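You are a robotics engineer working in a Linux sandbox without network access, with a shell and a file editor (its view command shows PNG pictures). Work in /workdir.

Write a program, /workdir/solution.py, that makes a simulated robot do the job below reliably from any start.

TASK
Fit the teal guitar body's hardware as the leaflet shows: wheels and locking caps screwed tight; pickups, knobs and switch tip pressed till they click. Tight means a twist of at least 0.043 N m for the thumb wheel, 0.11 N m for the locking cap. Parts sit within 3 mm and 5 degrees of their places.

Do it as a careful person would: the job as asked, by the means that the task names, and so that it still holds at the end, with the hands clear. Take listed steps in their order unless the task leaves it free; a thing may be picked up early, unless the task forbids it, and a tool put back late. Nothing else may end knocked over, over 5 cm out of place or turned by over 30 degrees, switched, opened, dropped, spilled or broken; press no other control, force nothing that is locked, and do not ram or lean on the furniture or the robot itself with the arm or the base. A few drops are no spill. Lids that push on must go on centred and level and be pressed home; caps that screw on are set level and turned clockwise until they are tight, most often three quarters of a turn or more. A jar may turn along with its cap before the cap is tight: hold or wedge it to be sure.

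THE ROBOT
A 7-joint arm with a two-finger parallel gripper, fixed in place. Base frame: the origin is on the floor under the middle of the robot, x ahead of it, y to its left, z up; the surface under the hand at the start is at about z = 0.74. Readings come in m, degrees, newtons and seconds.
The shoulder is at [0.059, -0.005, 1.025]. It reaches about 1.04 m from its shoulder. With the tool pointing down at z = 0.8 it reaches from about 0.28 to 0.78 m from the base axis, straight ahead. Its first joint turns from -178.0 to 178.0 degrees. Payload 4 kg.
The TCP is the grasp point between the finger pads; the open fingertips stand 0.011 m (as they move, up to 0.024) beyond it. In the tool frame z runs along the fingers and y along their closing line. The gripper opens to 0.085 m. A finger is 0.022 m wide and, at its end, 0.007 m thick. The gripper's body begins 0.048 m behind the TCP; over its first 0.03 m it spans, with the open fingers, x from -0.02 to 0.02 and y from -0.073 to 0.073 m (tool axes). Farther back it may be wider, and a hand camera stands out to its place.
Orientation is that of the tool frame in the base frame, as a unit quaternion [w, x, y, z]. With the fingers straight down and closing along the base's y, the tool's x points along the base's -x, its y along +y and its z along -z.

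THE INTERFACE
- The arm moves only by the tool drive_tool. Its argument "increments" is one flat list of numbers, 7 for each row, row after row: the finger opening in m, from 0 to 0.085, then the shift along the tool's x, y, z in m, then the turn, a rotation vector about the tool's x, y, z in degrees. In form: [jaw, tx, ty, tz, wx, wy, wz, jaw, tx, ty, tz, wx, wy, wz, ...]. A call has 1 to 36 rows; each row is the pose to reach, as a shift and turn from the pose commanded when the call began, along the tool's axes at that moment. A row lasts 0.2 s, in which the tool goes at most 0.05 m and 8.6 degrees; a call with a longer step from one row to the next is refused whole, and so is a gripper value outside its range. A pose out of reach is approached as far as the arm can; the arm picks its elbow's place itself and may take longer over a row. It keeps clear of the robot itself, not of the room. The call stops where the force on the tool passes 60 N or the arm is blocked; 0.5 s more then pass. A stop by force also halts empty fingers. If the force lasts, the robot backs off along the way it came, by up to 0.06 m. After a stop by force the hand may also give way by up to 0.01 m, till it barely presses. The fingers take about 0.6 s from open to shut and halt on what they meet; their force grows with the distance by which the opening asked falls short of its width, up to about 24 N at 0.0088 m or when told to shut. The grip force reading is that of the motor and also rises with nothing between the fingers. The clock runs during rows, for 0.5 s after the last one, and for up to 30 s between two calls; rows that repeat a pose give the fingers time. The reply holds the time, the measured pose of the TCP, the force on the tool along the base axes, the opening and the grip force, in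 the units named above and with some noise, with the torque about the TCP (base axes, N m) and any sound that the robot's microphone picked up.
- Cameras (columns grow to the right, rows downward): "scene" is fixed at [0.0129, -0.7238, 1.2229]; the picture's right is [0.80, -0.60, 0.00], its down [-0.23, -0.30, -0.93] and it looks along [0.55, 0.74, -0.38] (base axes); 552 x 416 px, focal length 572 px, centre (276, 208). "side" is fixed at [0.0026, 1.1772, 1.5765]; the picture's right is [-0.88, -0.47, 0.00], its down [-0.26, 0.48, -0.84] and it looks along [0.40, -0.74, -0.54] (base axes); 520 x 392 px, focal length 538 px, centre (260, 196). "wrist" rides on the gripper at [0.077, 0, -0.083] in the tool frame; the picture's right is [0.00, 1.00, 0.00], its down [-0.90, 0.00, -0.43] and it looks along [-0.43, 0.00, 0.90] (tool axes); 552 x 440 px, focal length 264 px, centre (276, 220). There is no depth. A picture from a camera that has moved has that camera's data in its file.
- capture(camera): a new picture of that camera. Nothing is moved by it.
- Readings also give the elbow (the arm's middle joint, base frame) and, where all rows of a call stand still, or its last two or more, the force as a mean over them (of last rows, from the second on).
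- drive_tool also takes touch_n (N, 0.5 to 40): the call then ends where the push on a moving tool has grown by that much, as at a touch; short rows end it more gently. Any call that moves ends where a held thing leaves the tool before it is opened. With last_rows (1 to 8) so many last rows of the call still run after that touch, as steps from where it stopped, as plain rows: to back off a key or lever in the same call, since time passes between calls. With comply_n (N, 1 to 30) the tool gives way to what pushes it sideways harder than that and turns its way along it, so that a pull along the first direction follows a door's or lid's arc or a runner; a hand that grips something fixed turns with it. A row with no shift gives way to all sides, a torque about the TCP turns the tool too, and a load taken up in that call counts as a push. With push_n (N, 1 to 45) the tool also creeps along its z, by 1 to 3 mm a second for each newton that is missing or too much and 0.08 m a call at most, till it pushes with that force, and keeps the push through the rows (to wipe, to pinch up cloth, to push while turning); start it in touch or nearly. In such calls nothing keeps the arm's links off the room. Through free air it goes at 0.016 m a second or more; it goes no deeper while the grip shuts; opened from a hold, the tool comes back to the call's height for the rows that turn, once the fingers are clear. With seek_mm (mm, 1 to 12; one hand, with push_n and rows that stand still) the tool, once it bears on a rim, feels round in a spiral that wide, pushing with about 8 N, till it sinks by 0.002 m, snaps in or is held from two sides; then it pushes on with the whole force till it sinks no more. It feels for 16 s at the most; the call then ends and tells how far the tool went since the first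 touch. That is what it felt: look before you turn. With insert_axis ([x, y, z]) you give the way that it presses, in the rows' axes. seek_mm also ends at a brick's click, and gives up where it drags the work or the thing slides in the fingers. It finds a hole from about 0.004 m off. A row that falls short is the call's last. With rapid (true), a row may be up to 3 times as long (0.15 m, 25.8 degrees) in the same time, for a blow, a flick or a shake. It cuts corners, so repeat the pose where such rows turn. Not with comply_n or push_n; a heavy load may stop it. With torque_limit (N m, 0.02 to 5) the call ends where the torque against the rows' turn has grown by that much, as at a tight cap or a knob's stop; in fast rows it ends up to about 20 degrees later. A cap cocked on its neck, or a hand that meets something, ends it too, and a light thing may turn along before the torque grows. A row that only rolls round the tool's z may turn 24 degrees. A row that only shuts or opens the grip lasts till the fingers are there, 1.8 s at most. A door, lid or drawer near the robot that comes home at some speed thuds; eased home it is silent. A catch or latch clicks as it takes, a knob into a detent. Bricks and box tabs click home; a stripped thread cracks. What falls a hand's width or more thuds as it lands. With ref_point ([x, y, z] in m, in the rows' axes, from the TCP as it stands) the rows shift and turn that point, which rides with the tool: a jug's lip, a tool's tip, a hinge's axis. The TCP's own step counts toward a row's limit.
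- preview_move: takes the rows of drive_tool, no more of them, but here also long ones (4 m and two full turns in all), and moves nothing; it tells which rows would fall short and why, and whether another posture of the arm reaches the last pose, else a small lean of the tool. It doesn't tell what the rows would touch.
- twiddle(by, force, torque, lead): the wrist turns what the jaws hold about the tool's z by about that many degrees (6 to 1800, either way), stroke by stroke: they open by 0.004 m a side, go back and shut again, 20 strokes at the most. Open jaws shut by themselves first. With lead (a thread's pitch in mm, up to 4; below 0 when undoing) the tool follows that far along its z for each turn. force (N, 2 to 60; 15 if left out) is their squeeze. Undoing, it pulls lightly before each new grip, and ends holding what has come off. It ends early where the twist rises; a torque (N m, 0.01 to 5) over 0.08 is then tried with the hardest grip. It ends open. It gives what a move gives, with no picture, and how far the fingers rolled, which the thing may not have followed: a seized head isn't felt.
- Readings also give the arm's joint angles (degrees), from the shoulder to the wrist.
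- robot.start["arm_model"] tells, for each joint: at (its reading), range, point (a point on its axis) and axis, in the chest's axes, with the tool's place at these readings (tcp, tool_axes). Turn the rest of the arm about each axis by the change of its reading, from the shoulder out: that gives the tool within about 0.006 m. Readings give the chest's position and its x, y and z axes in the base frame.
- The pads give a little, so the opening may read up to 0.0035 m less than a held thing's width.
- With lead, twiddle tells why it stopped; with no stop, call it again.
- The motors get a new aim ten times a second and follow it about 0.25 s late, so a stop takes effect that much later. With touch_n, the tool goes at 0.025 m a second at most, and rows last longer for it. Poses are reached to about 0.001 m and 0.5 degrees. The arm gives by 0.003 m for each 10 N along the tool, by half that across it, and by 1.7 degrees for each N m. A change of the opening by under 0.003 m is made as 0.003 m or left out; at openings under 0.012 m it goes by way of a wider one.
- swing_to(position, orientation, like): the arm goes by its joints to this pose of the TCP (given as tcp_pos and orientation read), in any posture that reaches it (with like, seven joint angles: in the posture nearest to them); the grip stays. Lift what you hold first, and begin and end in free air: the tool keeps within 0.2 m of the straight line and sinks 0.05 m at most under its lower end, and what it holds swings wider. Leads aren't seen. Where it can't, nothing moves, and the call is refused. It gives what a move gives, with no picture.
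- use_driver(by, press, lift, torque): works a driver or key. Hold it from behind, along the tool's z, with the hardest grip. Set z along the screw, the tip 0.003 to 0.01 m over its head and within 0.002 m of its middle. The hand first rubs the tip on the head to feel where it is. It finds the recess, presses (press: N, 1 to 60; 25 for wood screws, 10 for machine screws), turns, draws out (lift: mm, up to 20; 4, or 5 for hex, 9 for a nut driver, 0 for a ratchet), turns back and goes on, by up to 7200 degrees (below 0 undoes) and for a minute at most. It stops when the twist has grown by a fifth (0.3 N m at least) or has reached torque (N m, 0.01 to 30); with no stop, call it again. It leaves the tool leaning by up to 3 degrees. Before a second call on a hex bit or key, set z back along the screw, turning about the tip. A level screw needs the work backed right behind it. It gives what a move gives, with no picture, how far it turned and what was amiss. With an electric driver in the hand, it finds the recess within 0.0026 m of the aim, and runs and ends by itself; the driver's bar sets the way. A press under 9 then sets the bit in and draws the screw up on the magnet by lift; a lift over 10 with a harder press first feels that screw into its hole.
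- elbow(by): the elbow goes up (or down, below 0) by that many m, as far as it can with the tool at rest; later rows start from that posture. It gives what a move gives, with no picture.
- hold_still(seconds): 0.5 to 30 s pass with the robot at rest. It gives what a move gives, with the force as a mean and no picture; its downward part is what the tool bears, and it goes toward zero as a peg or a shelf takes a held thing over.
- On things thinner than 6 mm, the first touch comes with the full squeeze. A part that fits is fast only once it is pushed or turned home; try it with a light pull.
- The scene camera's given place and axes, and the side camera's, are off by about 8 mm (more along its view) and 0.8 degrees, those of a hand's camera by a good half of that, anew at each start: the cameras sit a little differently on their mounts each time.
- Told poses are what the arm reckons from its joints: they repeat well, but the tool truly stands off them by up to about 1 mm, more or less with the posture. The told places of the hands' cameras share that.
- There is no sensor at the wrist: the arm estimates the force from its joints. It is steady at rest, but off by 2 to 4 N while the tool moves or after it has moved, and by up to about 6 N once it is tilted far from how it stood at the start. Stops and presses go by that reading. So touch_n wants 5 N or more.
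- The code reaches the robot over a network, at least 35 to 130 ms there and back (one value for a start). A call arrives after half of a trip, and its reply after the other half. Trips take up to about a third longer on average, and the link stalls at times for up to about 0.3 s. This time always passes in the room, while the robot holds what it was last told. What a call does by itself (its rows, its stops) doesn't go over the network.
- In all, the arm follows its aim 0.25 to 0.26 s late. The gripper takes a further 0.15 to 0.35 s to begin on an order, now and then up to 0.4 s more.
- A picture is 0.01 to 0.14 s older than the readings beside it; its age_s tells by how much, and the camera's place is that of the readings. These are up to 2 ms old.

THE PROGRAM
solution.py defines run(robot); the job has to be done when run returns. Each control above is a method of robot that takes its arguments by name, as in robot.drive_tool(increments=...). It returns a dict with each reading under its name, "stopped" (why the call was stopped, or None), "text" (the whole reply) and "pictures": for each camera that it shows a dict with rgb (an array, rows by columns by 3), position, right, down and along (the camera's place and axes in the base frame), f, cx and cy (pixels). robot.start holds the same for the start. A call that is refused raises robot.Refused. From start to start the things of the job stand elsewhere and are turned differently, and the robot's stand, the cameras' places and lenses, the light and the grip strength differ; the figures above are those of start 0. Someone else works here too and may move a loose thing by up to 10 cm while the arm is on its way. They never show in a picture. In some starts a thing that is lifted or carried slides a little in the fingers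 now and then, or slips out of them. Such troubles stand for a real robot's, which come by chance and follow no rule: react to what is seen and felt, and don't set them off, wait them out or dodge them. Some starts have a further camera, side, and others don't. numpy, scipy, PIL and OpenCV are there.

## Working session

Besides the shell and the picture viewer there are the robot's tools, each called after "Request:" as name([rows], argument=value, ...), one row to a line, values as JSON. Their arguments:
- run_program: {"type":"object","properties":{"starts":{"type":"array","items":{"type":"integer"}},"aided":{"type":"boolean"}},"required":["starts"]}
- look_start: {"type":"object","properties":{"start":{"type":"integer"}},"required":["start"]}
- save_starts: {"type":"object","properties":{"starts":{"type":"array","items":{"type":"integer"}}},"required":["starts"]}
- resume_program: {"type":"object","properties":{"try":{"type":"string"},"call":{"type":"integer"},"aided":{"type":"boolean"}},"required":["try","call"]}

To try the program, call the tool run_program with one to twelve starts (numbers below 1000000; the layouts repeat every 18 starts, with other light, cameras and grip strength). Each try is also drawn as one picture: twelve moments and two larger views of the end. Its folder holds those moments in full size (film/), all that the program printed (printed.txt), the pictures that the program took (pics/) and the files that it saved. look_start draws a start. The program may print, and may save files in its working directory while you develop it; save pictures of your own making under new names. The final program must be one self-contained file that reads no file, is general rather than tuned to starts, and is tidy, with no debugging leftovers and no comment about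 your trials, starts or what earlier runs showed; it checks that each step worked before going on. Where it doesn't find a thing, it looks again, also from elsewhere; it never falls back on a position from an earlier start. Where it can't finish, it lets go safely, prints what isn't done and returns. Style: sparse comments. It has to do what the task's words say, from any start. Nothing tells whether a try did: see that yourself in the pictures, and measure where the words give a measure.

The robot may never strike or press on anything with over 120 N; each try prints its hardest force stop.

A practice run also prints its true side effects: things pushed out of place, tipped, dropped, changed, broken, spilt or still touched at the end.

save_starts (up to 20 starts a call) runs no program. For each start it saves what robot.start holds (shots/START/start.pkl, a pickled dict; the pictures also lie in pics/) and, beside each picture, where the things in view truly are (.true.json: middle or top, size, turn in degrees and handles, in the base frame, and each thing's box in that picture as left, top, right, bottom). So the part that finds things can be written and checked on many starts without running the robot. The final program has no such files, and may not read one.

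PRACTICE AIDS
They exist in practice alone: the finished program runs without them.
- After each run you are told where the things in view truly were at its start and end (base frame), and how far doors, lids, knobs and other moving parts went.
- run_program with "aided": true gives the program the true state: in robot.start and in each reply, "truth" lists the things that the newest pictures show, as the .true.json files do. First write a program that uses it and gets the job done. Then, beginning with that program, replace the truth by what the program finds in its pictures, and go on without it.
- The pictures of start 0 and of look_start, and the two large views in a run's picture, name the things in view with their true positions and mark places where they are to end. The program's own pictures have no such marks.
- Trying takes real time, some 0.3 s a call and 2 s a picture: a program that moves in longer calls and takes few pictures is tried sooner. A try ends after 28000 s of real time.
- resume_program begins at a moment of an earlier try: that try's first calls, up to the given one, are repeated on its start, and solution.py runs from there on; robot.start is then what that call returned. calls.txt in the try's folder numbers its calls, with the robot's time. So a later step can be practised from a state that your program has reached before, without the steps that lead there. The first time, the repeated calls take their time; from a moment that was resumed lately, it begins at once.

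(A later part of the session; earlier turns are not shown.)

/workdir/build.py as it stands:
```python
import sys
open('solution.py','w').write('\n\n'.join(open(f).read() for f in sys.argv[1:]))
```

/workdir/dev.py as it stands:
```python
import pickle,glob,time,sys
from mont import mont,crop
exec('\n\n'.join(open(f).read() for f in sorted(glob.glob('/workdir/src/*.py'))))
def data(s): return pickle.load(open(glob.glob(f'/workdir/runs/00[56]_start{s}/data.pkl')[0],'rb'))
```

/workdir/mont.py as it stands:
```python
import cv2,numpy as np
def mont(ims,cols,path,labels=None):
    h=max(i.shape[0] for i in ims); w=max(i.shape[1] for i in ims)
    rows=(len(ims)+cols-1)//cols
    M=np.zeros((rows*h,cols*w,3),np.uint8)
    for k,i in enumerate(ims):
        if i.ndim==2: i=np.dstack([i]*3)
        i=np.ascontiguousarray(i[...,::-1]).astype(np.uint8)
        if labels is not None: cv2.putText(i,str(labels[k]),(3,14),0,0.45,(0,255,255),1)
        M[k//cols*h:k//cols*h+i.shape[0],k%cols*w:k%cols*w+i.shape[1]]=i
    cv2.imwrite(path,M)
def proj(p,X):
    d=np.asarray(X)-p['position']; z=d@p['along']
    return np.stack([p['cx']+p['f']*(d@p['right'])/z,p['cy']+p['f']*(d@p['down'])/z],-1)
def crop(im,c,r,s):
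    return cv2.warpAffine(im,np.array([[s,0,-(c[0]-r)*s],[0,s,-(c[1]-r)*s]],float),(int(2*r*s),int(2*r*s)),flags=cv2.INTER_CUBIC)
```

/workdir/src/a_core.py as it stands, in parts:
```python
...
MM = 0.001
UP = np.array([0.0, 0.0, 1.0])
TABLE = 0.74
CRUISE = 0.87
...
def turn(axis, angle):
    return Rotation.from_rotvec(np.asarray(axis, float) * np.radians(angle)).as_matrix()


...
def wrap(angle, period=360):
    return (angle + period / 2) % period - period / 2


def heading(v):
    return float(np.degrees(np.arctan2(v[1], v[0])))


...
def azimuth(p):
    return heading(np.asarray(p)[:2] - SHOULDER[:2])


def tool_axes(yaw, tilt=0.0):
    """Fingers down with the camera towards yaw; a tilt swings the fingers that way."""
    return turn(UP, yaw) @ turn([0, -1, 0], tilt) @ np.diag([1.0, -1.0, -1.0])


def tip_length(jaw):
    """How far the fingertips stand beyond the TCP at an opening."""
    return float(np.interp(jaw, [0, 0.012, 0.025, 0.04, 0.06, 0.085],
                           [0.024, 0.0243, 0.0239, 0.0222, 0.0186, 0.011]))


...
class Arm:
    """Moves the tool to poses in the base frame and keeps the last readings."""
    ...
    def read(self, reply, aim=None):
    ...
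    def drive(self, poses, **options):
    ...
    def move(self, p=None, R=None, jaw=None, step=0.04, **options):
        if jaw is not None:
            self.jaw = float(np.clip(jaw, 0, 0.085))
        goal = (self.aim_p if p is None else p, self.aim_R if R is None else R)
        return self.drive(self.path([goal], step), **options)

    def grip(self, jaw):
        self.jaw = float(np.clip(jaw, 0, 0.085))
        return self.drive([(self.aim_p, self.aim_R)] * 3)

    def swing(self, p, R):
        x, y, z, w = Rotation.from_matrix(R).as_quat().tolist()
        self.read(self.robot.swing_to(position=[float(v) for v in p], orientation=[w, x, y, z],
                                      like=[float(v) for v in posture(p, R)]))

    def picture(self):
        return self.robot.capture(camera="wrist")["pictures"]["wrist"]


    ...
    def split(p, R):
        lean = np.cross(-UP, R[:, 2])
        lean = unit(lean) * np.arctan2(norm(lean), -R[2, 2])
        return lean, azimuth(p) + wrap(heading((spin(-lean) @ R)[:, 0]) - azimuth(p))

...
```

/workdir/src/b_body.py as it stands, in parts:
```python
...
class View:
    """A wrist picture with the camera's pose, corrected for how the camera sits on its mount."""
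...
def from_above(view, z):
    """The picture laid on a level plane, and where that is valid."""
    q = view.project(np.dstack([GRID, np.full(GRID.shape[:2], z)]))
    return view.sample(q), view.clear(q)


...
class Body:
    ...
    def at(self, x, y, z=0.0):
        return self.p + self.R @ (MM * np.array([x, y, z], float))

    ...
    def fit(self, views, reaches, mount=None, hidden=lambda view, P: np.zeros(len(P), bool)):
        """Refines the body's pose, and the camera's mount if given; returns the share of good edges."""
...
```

```bash
cd /workdir && cat > t_mech.py <<'EOF'
import pickle
LOG=open('log.txt','w')
def log(*a): print(*a,file=LOG,flush=True)
class M:
    def __init__(s,robot):
        s.robot=robot; s.arm=arm=Arm(robot); s.T=robot.start['truth']; s.n=0
        b=s.th('guitar body')[0]; c=np.array(b['centre']); s.mount=np.zeros(6)
        arm.swing(np.array([0.42,np.clip(arm.p[1],-.25,.25),1.06]),tool_axes(azimuth(arm.p)))
        vs=[]
        for yaw,tilt,z in ((-115,0,.96),(-40,0,.96),(40,0,.96),(115,0,.96),(90,30,.90),(-90,30,.90),(0,0,.86)):
            arm.move(np.array([c[0]-.02,c[1],z]),tool_axes(yaw+azimuth(c),tilt)); arm.move(); vs.append(View(arm.picture(),s.mount))
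        R=turn(UP,b['yaw']); s.body=Body(c-R@(MM*np.array([2.4,-1.8,-9])),R); log(s.body.fit(vs,(12,8,5,3,2,2),s.mount),s.mount,s.body.p)
    def th(s,n): return [t for t in s.T if t['name']==n]
    def rep(s,n,ref=None):
        a=s.arm; d=a.reply; ref=s.ref if ref is None else ref
        extra=[l for l in d['text'].split('\n') if l.split(':')[0] not in ('time','tcp_pos','orientation','wrist_force','moment','grip_width','grip_force','joint angles','elbow','chest position','chest axes',"joints allow a turn about the tool's z of",'truth')]
        log(n,d['time'],((a.p-ref)*1e3).round(1),round(heading(a.R[:,0])),d['wrist_force'],d['moment'][2],d['grip_width'],d['grip_force'],extra)
    def pic(s,name,cam='wrist'):
        d=s.robot.capture(camera=cam); d['pose']=(s.arm.p,s.arm.R); d['mount']=s.mount; d['body']=(s.body.p,s.body.R); pickle.dump(d,open(f'p{s.n:02d}_{name}.pkl','wb')); s.n+=1
        return View(d['pictures'][cam],s.mount) if cam=='wrist' else None
    def over(s,p,R,jaw=None):
        a=s.arm; a.move([a.aim_p[0],a.aim_p[1],max(CRUISE,a.aim_p[2])]); a.move([p[0],p[1],max(CRUISE,p[2])],R,jaw); a.move(p)
    def pick(s,t,w,yaw,low,double=True,jaw=0.0):
        a=s.arm; c=np.array(t['centre']); z=t['foot_top_z'][0]+low+tip_length(w); p=np.array([c[0],c[1],z]); s.ref=p; log('---',t['name'])
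        if double:
            s.over(p+UP*.03,tool_axes(yaw+90 if yaw<azimuth(p) else yaw-90),w+.012); a.move(p,step=.01); a.grip(w-.002); s.rep('centre'); a.grip(w+.012); a.move(p+UP*.02); a.move(R=tool_axes(yaw))
        else: s.over(p+UP*.03,tool_axes(yaw),w+.012)
        a.move(p,step=.01); a.grip(jaw); s.rep('grip'); s.off=a.p-np.array([c[0],c[1],t['foot_top_z'][0]]); s.offR=a.R; a.move(p+UP*.05); s.rep('lift'); s.pic('held')
    def aim(s,uv,h,yaw):
        a=s.arm; t=s.body.at(*uv); R=tool_axes(yaw)
        s.over(t+UP*(h+s.off[2]+.012),R); a.move(); v=s.pic('over'); f=s.body.fit([v],(6,3,2,2)); log('local',round(f,2),((s.body.at(*uv)-t)*1e3).round(2))
        s.ref=s.body.at(*uv)+UP*s.off[2]; return s.ref,R
    def down(s,p,top,low):
        a=s.arm
        for dx,dy in ((0,0),(1,0),(-1,0),(0,1),(0,-1),(1.3,1.3),(-1.3,-1.3),(1.3,-1.3),(-1.3,1.3)):
            q=p+MM*np.array([dx,dy,0])
            a.move(q+UP*(top+.003)); a.move(q+UP*(low-.002),step=.002,touch_n=5); s.rep(f'touch {dx} {dy}')
            if a.p[2]-p[2]<top-.003: break
            a.move(a.aim_p+UP*.003)
        s.pic('touch')
    def screw(s,tq):
        a=s.arm
        for k in range(4):
            a.read(s.robot.twiddle(by=1200,force=15,torque=tq,lead=0.8)); s.rep('twiddle')
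            if 'twist' in a.reply['text'] and 'rose' in a.reply['text']: break
        s.pic('done'); a.move(a.p+UP*.03,jaw=.04)
    def press(s,w):
        a=s.arm
        for f in (10,18,26,34):
            a.drive([(a.aim_p,a.aim_R)]*5,push_n=f); s.rep(f'push {f}')
            if 'click' in a.reply['text']: break
        s.pic('pressed'); a.grip(w+.01); s.rep('open'); a.move(a.p+UP*.03); s.pic('after')
def run(robot):
    m=M(robot); a=m.arm
    by=heading(m.body.R[:,0])
    for t,uv in zip(m.th('thumb wheel'),((-48,37),(-48,-37))):
        m.pick(t,.020,azimuth(t['centre']),.0012)
        p,R=m.aim(uv,.021,0); m.down(p,.020,.004); m.screw(.06)
    for name,w,uv,top,low in (('saddle bridge',.014,(-48,0),.020,.010),('stop tailpiece',.018,(-96,0),.024,.004)):
        t=m.th(name)[0]; az=azimuth(t['centre'])
        m.pick(t,w,az+wrap(t['yaw']+90-az,180),.003,False)
        p,R=m.aim(uv,top,wrap(by+90,180)); m.down(p,top,low); a.grip(w+.008); a.move(a.p+UP*.03); m.pic('after')
    for t,uv in zip(m.th('locking cap'),((-96,41),(-96,-41))):
        m.pick(t,.018,azimuth(t['centre']),.003)
        p,R=m.aim(uv,.024,0); m.down(p,.024,.016); m.screw(.15)
    for t,uv in zip(m.th('guitar pickup')[::-1],((0,0),(92,0))):
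        az=azimuth(t['centre'])
        m.pick(t,.036,az+wrap(t['yaw']+90-az,180),.024,False)
        p,R=m.aim(uv,.0,wrap(by+90,180)); m.down(p,.0,-.02); m.press(.036)
    for t,uv in zip(m.th('volume knob')[:1]+m.th('tone knob'),((-38,-90),(-100,-87),(-134,-121))):
        m.pick(t,.025,azimuth(t['centre']),.003)
        p,R=m.aim(uv,.011,0); m.down(p,.0105,.0); m.press(.025)
    t=m.th('switch tip')[0]
    m.pick(t,.012,azimuth(t['centre']),.003)
    p,R=m.aim((154,84),.018,0); m.down(p,.018,.004); m.press(.012)
    a.move(a.p+UP*.1); m.pic('end')
EOF
python3 build.py src/*.py t_mech.py
```

```text
(no output)
```

Request:
run_program(starts=[11], aided=true)

```text
start 11: the program ran to its end; ended at 749 s after 335 calls; force stops 0; side effects: none; picture: runs/008_start11/film.png
truly, at the start (base frame, m): guitar body middle [0.516, -0.009, 0.773], turned -85.0 degrees; saddle bridge middle [0.413, 0.29, 0.755], turned -94.0 degrees; stop tailpiece middle [0.423, -0.291, 0.755], turned -90.0 degrees; thumb wheel middle [0.694, 0.247, 0.744], turned -104.0 degrees; locking cap middle [0.533, -0.365, 0.756], turned -90.0 degrees; thumb wheel middle [0.517, 0.265, 0.753], turned 124.0 degrees; locking cap middle [0.568, -0.359, 0.756], turned 77.0 degrees; guitar pickup middle [0.378, -0.436, 0.755], turned 50.0 degrees; guitar pickup middle [0.593, 0.451, 0.755], turned 170.0 degrees; volume knob middle [0.694, -0.327, 0.747], turned -2.0 degrees; volume knob middle [0.635, -0.38, 0.753], turned 54.0 degrees; tone knob middle [0.375, 0.395, 0.747], turned 0.0 degrees; tone knob middle [0.461, 0.406, 0.747], turned 27.0 degrees; switch tip middle [0.483, -0.365, 0.757], turned -90.0 degrees; beige hardware board middle [0.493, 0.295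, 0.744], turned -90.0 degrees
truly, at the end (base frame, m): guitar body middle [0.517, -0.009, 0.773], turned -85.0 degrees; saddle bridge middle [0.515, 0.041, 0.8], turned -85.0 degrees; stop tailpiece middle [0.51, 0.088, 0.792], turned -85.0 degrees; thumb wheel middle [0.551, 0.044, 0.788], turned -119.0 degrees; locking cap middle [0.551, 0.092, 0.805], turned -70.0 degrees; thumb wheel middle [0.478, 0.037, 0.79], turned -49.0 degrees; locking cap middle [0.47, 0.085, 0.805], turned 98.0 degrees; guitar pickup middle [0.526, -0.099, 0.78], turned 95.0 degrees; guitar pickup middle [0.518, -0.007, 0.78], turned 95.0 degrees; volume knob middle [0.426, 0.023, 0.791], turned 25.0 degrees; volume knob middle [0.635, -0.38, 0.753], turned 54.0 degrees; tone knob middle [0.423, 0.085, 0.791], turned -51.0 degrees; tone knob middle [0.387, 0.116, 0.791], turned -18.0 degrees; switch tip middle [0.615, -0.154, 0.799], turned -51.0 degrees; guitar leaflet middle [0.831, -0.024, 0.873], turned -89.0 degrees; brown hardware board middle [0.493, -0.325, 0.744], turned -90.0 degrees
```

```bash
cd /workdir && cut -c1-420 runs/008_start11/log.txt
```

```text
0.9663814180929096 [-0.00565355 -0.00038498  0.00234836 -0.00731628 -0.00380086 -0.00427582] [ 0.51750634 -0.00744462  0.78152502]
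--- thumb wheel
centre 45.7 [ 0.   0.2 -0.3] -69 [0.6, 1.5, 1.8] 0.18 0.0209 16.7 ['mean force: [0.56, 1.43, 1.87]']
grip 53.7 [-0.2  0.6  0. ] 21 [1.5, 0.2, 1.1] 0.03 0.0201 44.6 ['mean force: [1.57, 0.33, 1.07]']
lift 54.7 [ 0.  -0.6 50.6] 21 [-0.4, 2.6, 1.1] -0.11 0.0201 45.0 []
local 0.95 [ 0.3  -0.05  0.06]
touch 0 0 62.4 [ 0.1 -0.2 19.6] 0 [-0.9, 1.7, 1.4] 0.09 0.0201 44.5 ["stopped in row 5: the force on the tool changed by as much as was asked; the commanded pose now lies on the row's line, as far along as the tool got"]
touch 1 0 65.5 [ 1.   0.3 20.2] 0 [-1.6, 2.0, 3.2] 0.08 0.0201 45.2 ["stopped in row 4: the force on the tool changed by as much as was asked; the commanded pose now lies on the row's line, as far along as the tool got"]
touch -1 0 69.8 [-0.3  0.2  5.1] 0 [0.0, 2.5, 2.0] 0.18 0.0201 44.4 ["stopped in row 11: the force on the tool changed by as much as was asked; the commanded pose now lies on the row's line, as far along as the tool got"]
twiddle 131.4 [-0.3  0.6  4. ] 160 [-0.1, 1.3, 1.6] 0.13 0.0308 0.1 ['mean force: [-0.03, 1.27, 1.55]', 'fingers rolled: 920.0', 'strokes: 6']
twiddle 157.0 [-0.4  0.2  4.2] -113 [1.2, 1.2, 1.2] -0.06 0.0304 0.1 ['mean force: [1.17, 1.27, 1.24]', 'fingers rolled: 144.0', 'strokes: 3', 'stopped: the twist at the wrist rose to the torque asked for']
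--- thumb wheel
centre 165.4 [-0.7  0.   0.2] -60 [0.4, 1.2, 3.1] 0.05 0.0209 17.2 ['mean force: [0.39, 1.18, 3.07]']
grip 173.4 [ 0.   0.2 -0.4] 30 [-0.2, 1.5, 2.6] 0.13 0.0205 44.8 ['mean force: [-0.2, 1.49, 2.6]']
lift 174.4 [-0.2  0.1 49.4] 30 [-0.2, 2.3, 1.2] 0.02 0.0205 44.2 []
local 1.0 [-0.78 -0.57  0.1 ]
touch 0 0 182.1 [ 0.8  0.3 10.1] 0 [3.3, 2.0, 0.0] 0.13 0.0205 44.7 ["stopped in row 9: the force on the tool changed by as much as was asked; the commanded pose now lies on the row's line, as far along as the tool got"]
twiddle 227.3 [ 1.2  0.5 13.3] -102 [2.3, 1.1, 0.1] 0.09 0.0046 42.6 ['mean force: [0.57, 0.44, 2.7]', 'fingers rolled: 506.0', 'strokes: 4', 'stopped: the grip shut on nothing']
twiddle 254.1 [ 1.2  0.6 13.3] -105 [1.8, 2.2, 1.1] 0.12 0.0129 0.0 ['mean force: [1.83, 2.17, 1.07]', 'fingers rolled: 115.0', 'strokes: 4', 'stopped: the twist at the wrist rose to the torque asked for']
--- saddle bridge
grip 263.4 [-0.4  0.1  0.1] -4 [0.8, -0.1, 1.6] 0.02 0.0141 44.8 ['mean force: [1.06, -0.07, 1.53]']
lift 264.4 [-0.3  0.1 49.8] -4 [-1.0, 1.0, 0.6] 0.07 0.0141 44.2 []
local 0.95 [ 1.2   0.29 -0.09]
touch 0 0 272.6 [ 0.2  0.3 12.6] 5 [-0.1, 1.1, 1.5] 0.14 0.0141 45.0 ["stopped in row 8: the force on the tool changed by as much as was asked; the commanded pose now lies on the row's line, as far along as the tool got"]
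--- stop tailpiece
grip 281.9 [ 0.7 -0.2 -0.3] 0 [0.7, 0.2, 0.5] 0.09 0.0179 44.9 ['mean force: [0.65, 0.31, 0.54]']
lift 282.9 [ 0.2  0.1 49.8] 0 [0.1, 1.1, 0.2] 0.19 0.0179 45.1 []
local 0.95 [-0.31  0.07  0.27]
touch 0 0 292.7 [0.7 0.2 4.2] 5 [0.8, 1.1, 0.5] 0.1 0.0179 44.7 ["stopped in row 13: the force on the tool changed by as much as was asked; the commanded pose now lies on the row's line, as far along as the tool got"]
--- locking cap
centre 304.1 [0.3 0.4 0.2] -127 [0.0, 1.5, 0.6] 0.14 0.0179 16.4 ['mean force: [-0.01, 1.53, 0.55]']
grip 312.3 [-0.1  0.  -0.5] -38 [-0.5, 0.9, 1.5] 0.07 0.0175 44.3 ['mean force: [-0.45, 0.94, 1.49]']
lift 313.3 [ 0.1  0.  49.3] -38 [1.4, 2.6, 0.5] -0.03 0.0175 44.9 []
local 0.96 [ 0.52 -0.26 -0.27]
touch 0 0 321.6 [-0.3  0.6 19.6] 0 [-0.9, 0.9, 2.1] 0.22 0.0175 45.2 ["stopped in row 5: the force on the tool changed by as much as was asked; the commanded pose now lies on the row's line, as far along as the tool got"]
twiddle 383.2 [-0.2  0.6 17.4] 170 [0.0, 0.9, 1.8] 0.06 0.0262 0.1 ['mean force: [-0.04, 0.84, 1.81]', 'fingers rolled: 910.0', 'strokes: 6']
twiddle 409.0 [ 0.1  0.5 16.6] -136 [0.8, 2.0, 3.0] 0.15 0.027 0.1 ['mean force: [0.81, 2.04, 2.91]', 'fingers rolled: 143.0', 'strokes: 3', 'stopped: the twist at the wrist rose to the torque asked for']
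--- locking cap
centre 418.2 [ 0.9  0.3 -0.2] -125 [-0.6, 1.8, 1.1] 0.16 0.0175 17.5 ['mean force: [-0.55, 1.85, 1.03]']
grip 426.5 [ 0.  -0.1  0.3] -35 [0.6, 2.1, 1.8] 0.11 0.0179 45.0 ['mean force: [0.51, 2.09, 1.78]']
lift 427.6 [ 0.4  0.2 50.4] -35 [-0.4, 0.1, 1.6] 0.09 0.0179 45.1 []
local 0.85 [-0.66 -0.03  0.15]
touch 0 0 436.0 [ 0.1  0.4 19.1] 0 [1.6, 0.3, 0.0] 0.12 0.0179 45.0 ["stopped in row 6: the force on the tool changed by as much as was asked; the commanded pose now lies on the row's line, as far along as the tool got"]
twiddle 498.2 [ 0.6  0.2 16.6] 160 [0.3, 1.7, 2.3] 0.09 0.0277 0.1 ['mean force: [0.2, 1.63, 2.25]', 'fingers rolled: 920.0', 'strokes: 6']
twiddle 524.2 [ 0.7  0.4 15.9] -143 [-0.9, 1.7, 1.1] 0.14 0.0277 0.0 ['mean force: [-0.95, 1.64, 1.04]', 'fingers rolled: 144.0', 'strokes: 3', 'stopped: the twist at the wrist rose to the torque asked for']
--- guitar pickup
grip 536.8 [0.2 0.1 0.3] 80 [0.7, 1.3, 1.3] 0.25 0.0357 44.4 ['mean force: [0.64, 1.31, 1.42]']
lift 537.9 [-0.5  0.4 50. ] 80 [0.6, 1.3, 1.6] 0.19 0.0357 44.3 []
local 0.99 [0.49 0.09 0.14]
touch 0 0 547.9 [  0.2   0.2 -16.5] 5 [1.7, 1.6, 1.3] 0.12 0.0357 44.6 ["stopped in row 13: the force on the tool changed by as much as was asked; the commanded pose now lies on the row's line, as far along as the tool got"]
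push 10 549.6 [  0.2   0.2 -16.7] 5 [-0.3, 1.5, 9.0] 0.11 0.0357 44.0 ['mean force: [-0.33, 1.59, 7.87]']
push 18 551.2 [  0.3   0.2 -16.8] 5 [-4.0, 1.9, 17.4] 0.08 0.0357 44.4 ['mean force: [-3.46, 1.91, 15.99]']
push 26 552.8 [ -0.1   0.1 -17.6] 5 [-7.6, 2.1, 25.5] 0.01 0.0357 44.9 ['mean force: [-6.36, 1.95, 23.14]', 'heard: snap']
push 34 554.4 [ -0.1   0.1 -17.6] 5 [-9.4, 2.0, 33.3] 0.03 0.0357 44.7 ['mean force: [-9.16, 2.07, 31.99]']
open 556.9 [ -0.2   0.1 -17.6] 5 [2.0, 1.5, 1.2] 0.14 0.0456 0.0 ['mean force: [1.78, 1.59, 1.2]']
--- guitar pickup
grip 567.1 [0.  0.  1.5] -40 [0.4, 1.0, 1.2] 0.22 0.0357 44.8 ['mean force: [0.33, 1.17, 1.14]']
lift 568.9 [-0.1 -0.9 50.2] -40 [1.4, 0.7, 0.5] 0.2 0.0357 44.4 []
local 0.89 [ 0.21 -0.29 -0.87]
touch 0 0 576.4 [ 0.3 -0.1 -0.7] 4 [-0.4, 0.5, 0.7] 0.19 0.0357 44.6 ["stopped in row 4: the force on the tool changed by as much as was asked; the commanded pose now lies on the row's line, as far along as the tool got"]
touch 1 0 581.0 [  0.7   0.4 -15.6] 4 [-1.0, 0.7, 2.9] 0.23 0.0357 44.6 ["stopped in row 12: the force on the tool changed by as much as was asked; the commanded pose now lies on the row's line, as far along as the tool got"]
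push 10 582.7 [  0.8   0.4 -15.7] 4 [-2.4, 1.1, 8.4] 0.21 0.0357 44.7 ['mean force: [-2.19, 1.0, 7.53]']
push 18 584.3 [  0.9   0.3 -15.9] 5 [-4.3, 2.4, 16.3] 0.19 0.0357 44.5 ['mean force: [-4.32, 2.08, 15.83]']
push 26 585.9 [  0.3   0.5 -16.9] 4 [-8.9, 3.4, 23.9] 0.18 0.0357 44.9 ['mean force: [-8.09, 2.74, 22.8]', 'heard: snap']
push 34 587.5 [  0.3   0.5 -16.9] 5 [-11.6, 3.7, 33.5] 0.18 0.0357 44.6 ['mean force: [-11.3, 3.72, 32.19]']
open 589.8 [  0.3   0.5 -16.9] 5 [-0.7, -0.1, 2.2] 0.1 0.0456 0.1 ['mean force: [-1.02, -0.01, 2.3]']
--- volume knob
centre 599.9 [-0.3 -0.3 -0.9] -117 [0.6, 0.2, 1.0] 0.13 0.0247 17.0 ['mean force: [0.55, 0.16, 1.03]']
grip 608.1 [ 0.  -0.2  0. ] -27 [-0.4, 1.6, 0.6] 0.13 0.0243 45.1 ['mean force: [-0.45, 1.54, 0.58]']
lift 609.3 [ 0.  -0.2 50.5] -27 [1.2, 2.0, 2.0] 0.06 0.0243 44.8 []
local 0.95 [-0.96  0.23 -0.03]
touch 0 0 618.1 [0.6 0.1 4.6] 0 [2.5, 1.4, 0.6] 0.07 0.0243 44.6 ["stopped in row 7: the force on the tool changed by as much as was asked; the commanded pose now lies on the row's line, as far along as the tool got"]
push 10 619.9 [0.6 0.2 4.3] 0 [1.1, 0.8, 9.7] 0.11 0.0243 44.5 ['mean force: [1.17, 0.77, 9.01]']
push 18 621.5 [ 0.9 -0.   3.2] 0 [-0.4, 0.4, 16.7] 0.19 0.0243 45.4 ['mean force: [-0.21, 0.43, 16.09]', 'heard: snap']
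push 26 623.1 [ 0.9 -0.   3.2] 0 [-2.3, 0.4, 24.1] 0.22 0.0243 45.0 ['mean force: [-2.52, 0.32, 24.87]']
push 34 624.7 [1.  0.1 1.2] 0 [-4.7, -0.1, 31.5] 0.21 0.0243 44.3 ['mean force: [-4.55, 0.14, 31.13]']
open 626.8 [ 1.  -0.   1.1] 0 [1.0, 0.8, 0.7] 0.09 0.0357 0.0 ['mean force: [1.0, 0.83, 0.92]']
--- tone knob
centre 635.2 [ 0.5 -0.4 -1.1] -39 [-0.1, 0.6, 1.3] 0.09 0.0247 16.4 ['mean force: [-0.08, 0.69, 1.38]']
grip 643.0 [ 0.  -0.3  0. ] 51 [1.6, 2.5, 3.1] 0.14 0.0247 44.4 ['mean force: [1.47, 2.43, 2.87]']
lift 644.0 [ 0.7 -0.5 50.3] 51 [-0.1, 1.9, 0.4] -0.09 0.0247 45.6 []
local 0.84 [-0.2  -0.26 -0.09]
touch 0 0 653.4 [0.7 0.6 4.5] 0 [2.2, 0.6, 2.3] 0.13 0.0247 44.7 ["stopped in row 7: the force on the tool changed by as much as was asked; the commanded pose now lies on the row's line, as far along as the tool got"]
push 10 655.1 [0.8 0.6 4.2] 0 [2.5, 1.4, 8.2] 0.15 0.0247 44.3 ['mean force: [1.56, 0.73, 8.41]']
push 18 656.7 [1.2 0.4 3.1] 0 [0.5, 0.3, 17.3] 0.1 0.0247 45.0 ['mean force: [-0.11, 0.03, 16.31]', 'heard: snap']
push 26 658.3 [1.3 0.4 3. ] 0 [-2.2, -1.8, 27.4] 0.16 0.0247 44.7 ['mean force: [-1.61, -1.1, 25.05]']
push 34 659.9 [1.3 0.4 1.7] 0 [-3.2, -0.4, 32.8] 0.23 0.0247 44.7 ['mean force: [-3.2, -1.21, 32.0]']
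open 662.0 [1.3 0.4 1.7] 0 [1.6, 0.8, 1.5] 0.22 0.0353 0.0 ['mean force: [1.7, 0.76, 1.72]']
--- tone knob
centre 670.7 [-0.6 -0.2  0.1] -44 [0.9, 0.9, -0.4] 0.31 0.0247 17.0 ['mean force: [0.91, 0.91, -0.4]']
grip 679.0 [ 0.  -0.5  0.1] 45 [0.4, 1.1, 1.8] 0.21 0.0247 44.3 ['mean force: [0.36, 1.17, 1.8]']
lift 680.0 [ 0.   0.1 49.8] 45 [0.8, 1.0, 2.8] 0.09 0.0247 44.5 []
local 0.97 [ 1.32 -0.23  0.66]
touch 0 0 687.3 [0.2 0.3 9.4] 0 [1.0, 0.2, 1.3] 0.12 0.0247 44.9 ["stopped in row 4: the force on the tool changed by as much as was asked; the commanded pose now lies on the row's line, as far along as the tool got"]
touch 1 0 690.4 [ 0.8  0.1 10. ] 0 [1.7, -1.0, 2.5] 0.04 0.0247 44.6 ["stopped in row 4: the force on the tool changed by as much as was asked; the commanded pose now lies on the row's line, as far along as the tool got"]
touch -1 0 694.2 [0.1 0.3 4.1] 0 [1.7, 0.0, 3.6] 0.09 0.0247 44.9 ["stopped in row 7: the force on the tool changed by as much as was asked; the commanded pose now lies on the row's line, as far along as the tool got"]
push 10 695.9 [-0.   0.3  4. ] 0 [1.9, 0.3, 9.4] 0.08 0.0247 45.3 ['mean force: [1.99, 0.25, 8.59]']
push 18 697.5 [0.1 0.6 3.1] 0 [0.7, 0.0, 16.4] 0.1 0.0247 45.1 ['mean force: [0.88, -0.03, 15.85]', 'heard: snap']
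push 26 699.1 [0.1 0.6 3.1] 0 [-1.1, -0.7, 26.1] -0.01 0.0247 44.9 ['mean force: [-0.95, -0.61, 25.05]']
push 34 700.7 [0.5 0.5 1.8] 0 [-2.7, -1.2, 31.8] 0.09 0.0247 44.8 ['mean force: [-2.55, -1.24, 32.02]']
open 702.6 [0.5 0.5 1.8] 0 [0.7, -0.3, 2.0] 0.08 0.0353 0.1 ['mean force: [0.7, -0.25, 2.15]']
--- switch tip
centre 713.0 [ 0.  -0.3 -1.4] -131 [0.4, 1.5, 0.8] 0.08 0.0122 18.8 ['mean force: [0.34, 1.5, 0.82]']
grip 722.6 [-0.3  0.7  0.5] -41 [1.1, 1.6, 1.1] -0.01 0.0118 45.8 ['mean force: [1.11, 1.6, 1.15]']
lift 723.6 [-0.2 -0.2 50.1] -41 [1.3, -0.4, 0.8] -0.1 0.0118 44.6 []
local 0.95 [-0.97 -0.5   0.17]
touch 0 0 730.9 [-0.3  0.3 17.9] 0 [0.7, 0.4, 1.4] 0.34 0.0118 45.0 ["stopped in row 5: the force on the tool changed by as much as was asked; the commanded pose now lies on the row's line, as far along as the tool got"]
touch 1 0 734.1 [ 1.6 -0.8 18.2] 0 [0.0, 1.2, 1.2] 0.04 0.0118 44.7 ["stopped in row 5: the force on the tool changed by as much as was asked; the commanded pose now lies on the row's line, as far along as the tool got"]
touch -1 0 737.8 [-0.4  0.3 14.7] 0 [2.6, 1.3, -0.2] 0.3 0.0118 45.1 ["stopped in row 7: the force on the tool changed by as much as was asked; the commanded pose now lies on the row's line, as far along as the tool got"]
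push 10 739.5 [-0.5  0.2 13.3] 0 [-0.6, 1.5, 10.0] 0.36 0.0118 44.5 ['mean force: [-0.09, 1.47, 8.23]']
push 18 741.1 [-0.4  0.3  7.8] 0 [-3.1, 2.1, 16.9] 0.16 0.0118 44.9 ['mean force: [-2.15, 1.84, 13.83]', 'heard: snap']
push 26 742.7 [-0.4  0.3  7.7] 0 [-6.7, 3.0, 26.6] 0.15 0.0118 44.6 ['mean force: [-6.14, 2.86, 24.79]']
push 34 744.3 [0.1 0.2 6.5] 0 [-8.6, 3.4, 32.9] 0.1 0.0118 45.3 ['mean force: [-8.55, 3.43, 31.76]']
open 746.8 [0.  0.2 6.9] 0 [0.9, 0.8, 1.7] 0.12 0.0217 0.1 ['mean force: [0.94, 0.69, 1.8]']
```

View /workdir/runs/008_start11/film.png

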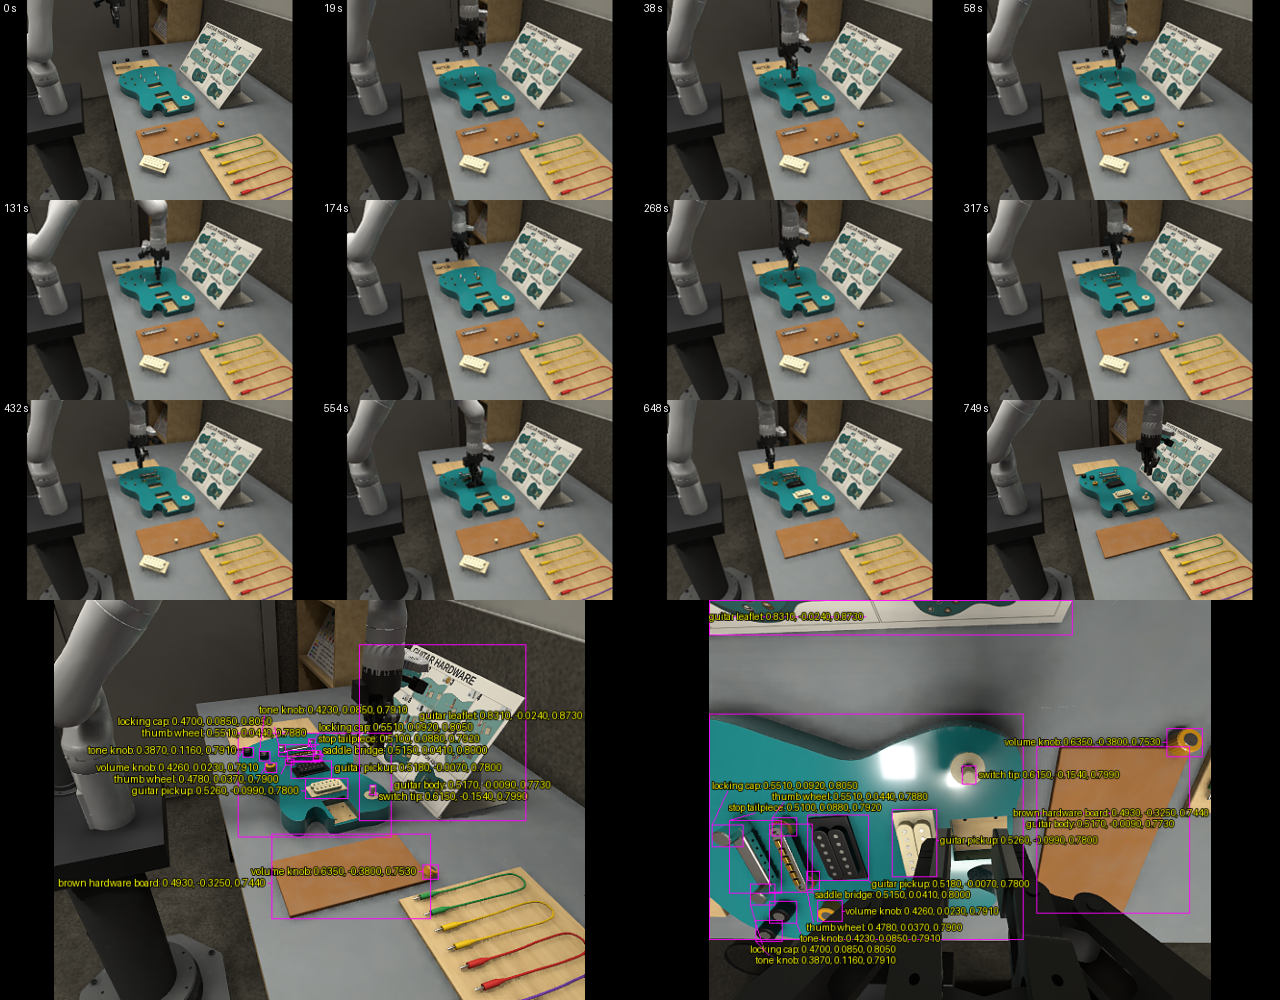

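```bash
cd /workdir && ls runs/008_start11/*.pkl | wc -l; python3 - <<'EOF'
import glob,pickle
from mont import *
fs=[f for f in sorted(glob.glob('runs/008_start11/p[0-9]*.pkl')) if 'held' in f or 'over' in f]
fs=[fs[i] for i in (0,1,4,5,6,7,8,9,12,13,14,15,16,17,18,19,22,23)]
ims=[]
for f in fs:
    p=list(pickle.load(open(f,'rb'))['pictures'].values())[0]['rgb']
    ims.append(cv2.resize((255*(p[150:370,186:366]/255)**.7).astype(np.uint8),None,fx=1.5,fy=1.5,interpolation=cv2.INTER_CUBIC))
mont(ims,6,'v/a.png',[f.split('/')[-1][:-4] for f in fs])
EOF
ls runs/003_start5
```

```text
55
body0.pkl
body1.pkl
body10.pkl
body11.pkl
body12.pkl
body13.pkl
body14.pkl
body2.pkl
body3.pkl
body4.pkl
body5.pkl
body6.pkl
body7.pkl
body8.pkl
body9.pkl
calls.txt
film
film.png
part00.pkl
part01.pkl
part02.pkl
part03.pkl
part04.pkl
part05.pkl
part06.pkl
part07.pkl
part08.pkl
part09.pkl
part10.pkl
part11.pkl
part12.pkl
part13.pkl
part14.pkl
part15.pkl
part16.pkl
part17.pkl
part18.pkl
part19.pkl
part20.pkl
part21.pkl
part22.pkl
part23.pkl
part24.pkl
part25.pkl
pics
printed.txt
solution.py
```

View /workdir/v/a.png

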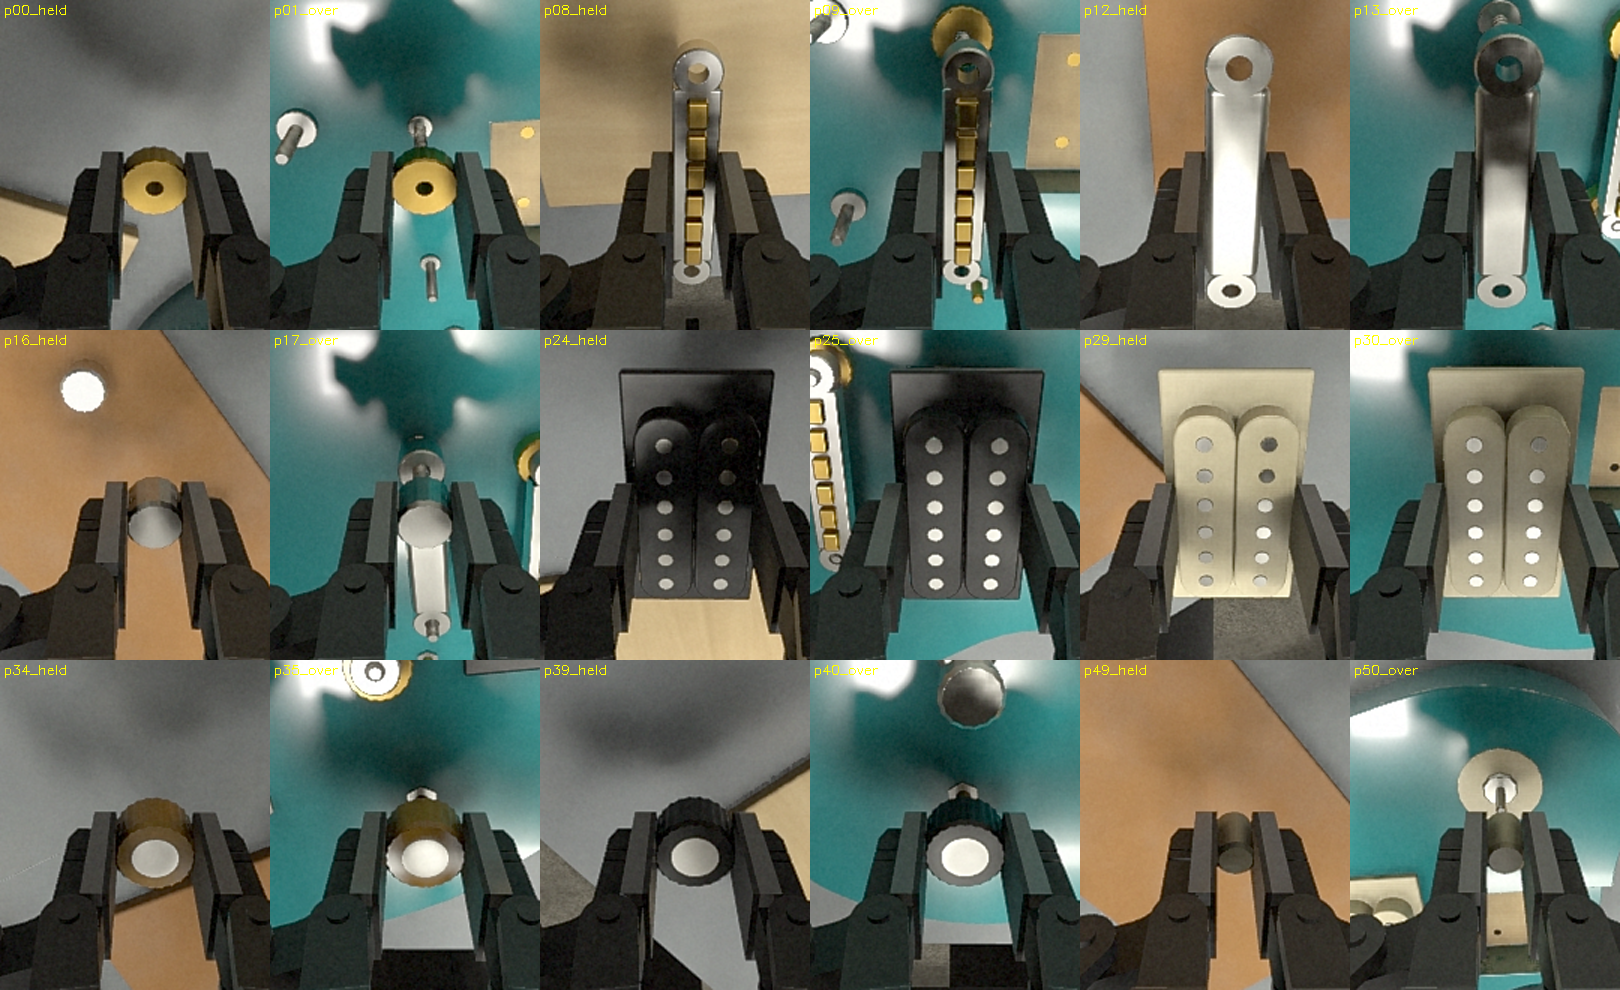

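```bash
cd /workdir && cat > t2.py <<'EOF'
from dev import *
import warnings; warnings.simplefilter('ignore')
def load(s):
    d=data(s); c=pickle.load(open(f'shots/{s}/cal.pkl','rb'))
    return d,c
if __name__=='__main__':
    ims=[]
    for s in (0,4,8,13):
        d,c=load(s); print(type(c), c if s==0 else '')
        mount=c[0] if not isinstance(c,dict) else c['mount']
        vs=[View(p,mount) for p in d['survey']]
        st=[]
        for v in vs:
            rgb,ok=from_above(v,TABLE+0.009); rgb[~ok]=np.nan; st.append(rgb)
        m=np.nan_to_num(np.nanmedian(st,0))
        ims.append(cv2.resize(m[::-1,::-1].astype(np.uint8),None,fx=.75,fy=.75,interpolation=cv2.INTER_AREA))
    mont(ims,2,'v/a.png')
EOF
python3 t2.py
```

```text
<class 'tuple'> (array([ 0.000634  , -0.00474583,  0.00536018,  0.00020874,  0.00601743,
       -0.00347485]), array([0.622469  , 0.14462986, 0.7804595 ]), array([[ 0.01628166,  0.99986745,  0.        ],
       [-0.99986745,  0.01628166,  0.        ],
       [ 0.        ,  0.        ,  1.        ]]))
<class 'tuple'> 
<class 'tuple'> 
<class 'tuple'> 
```

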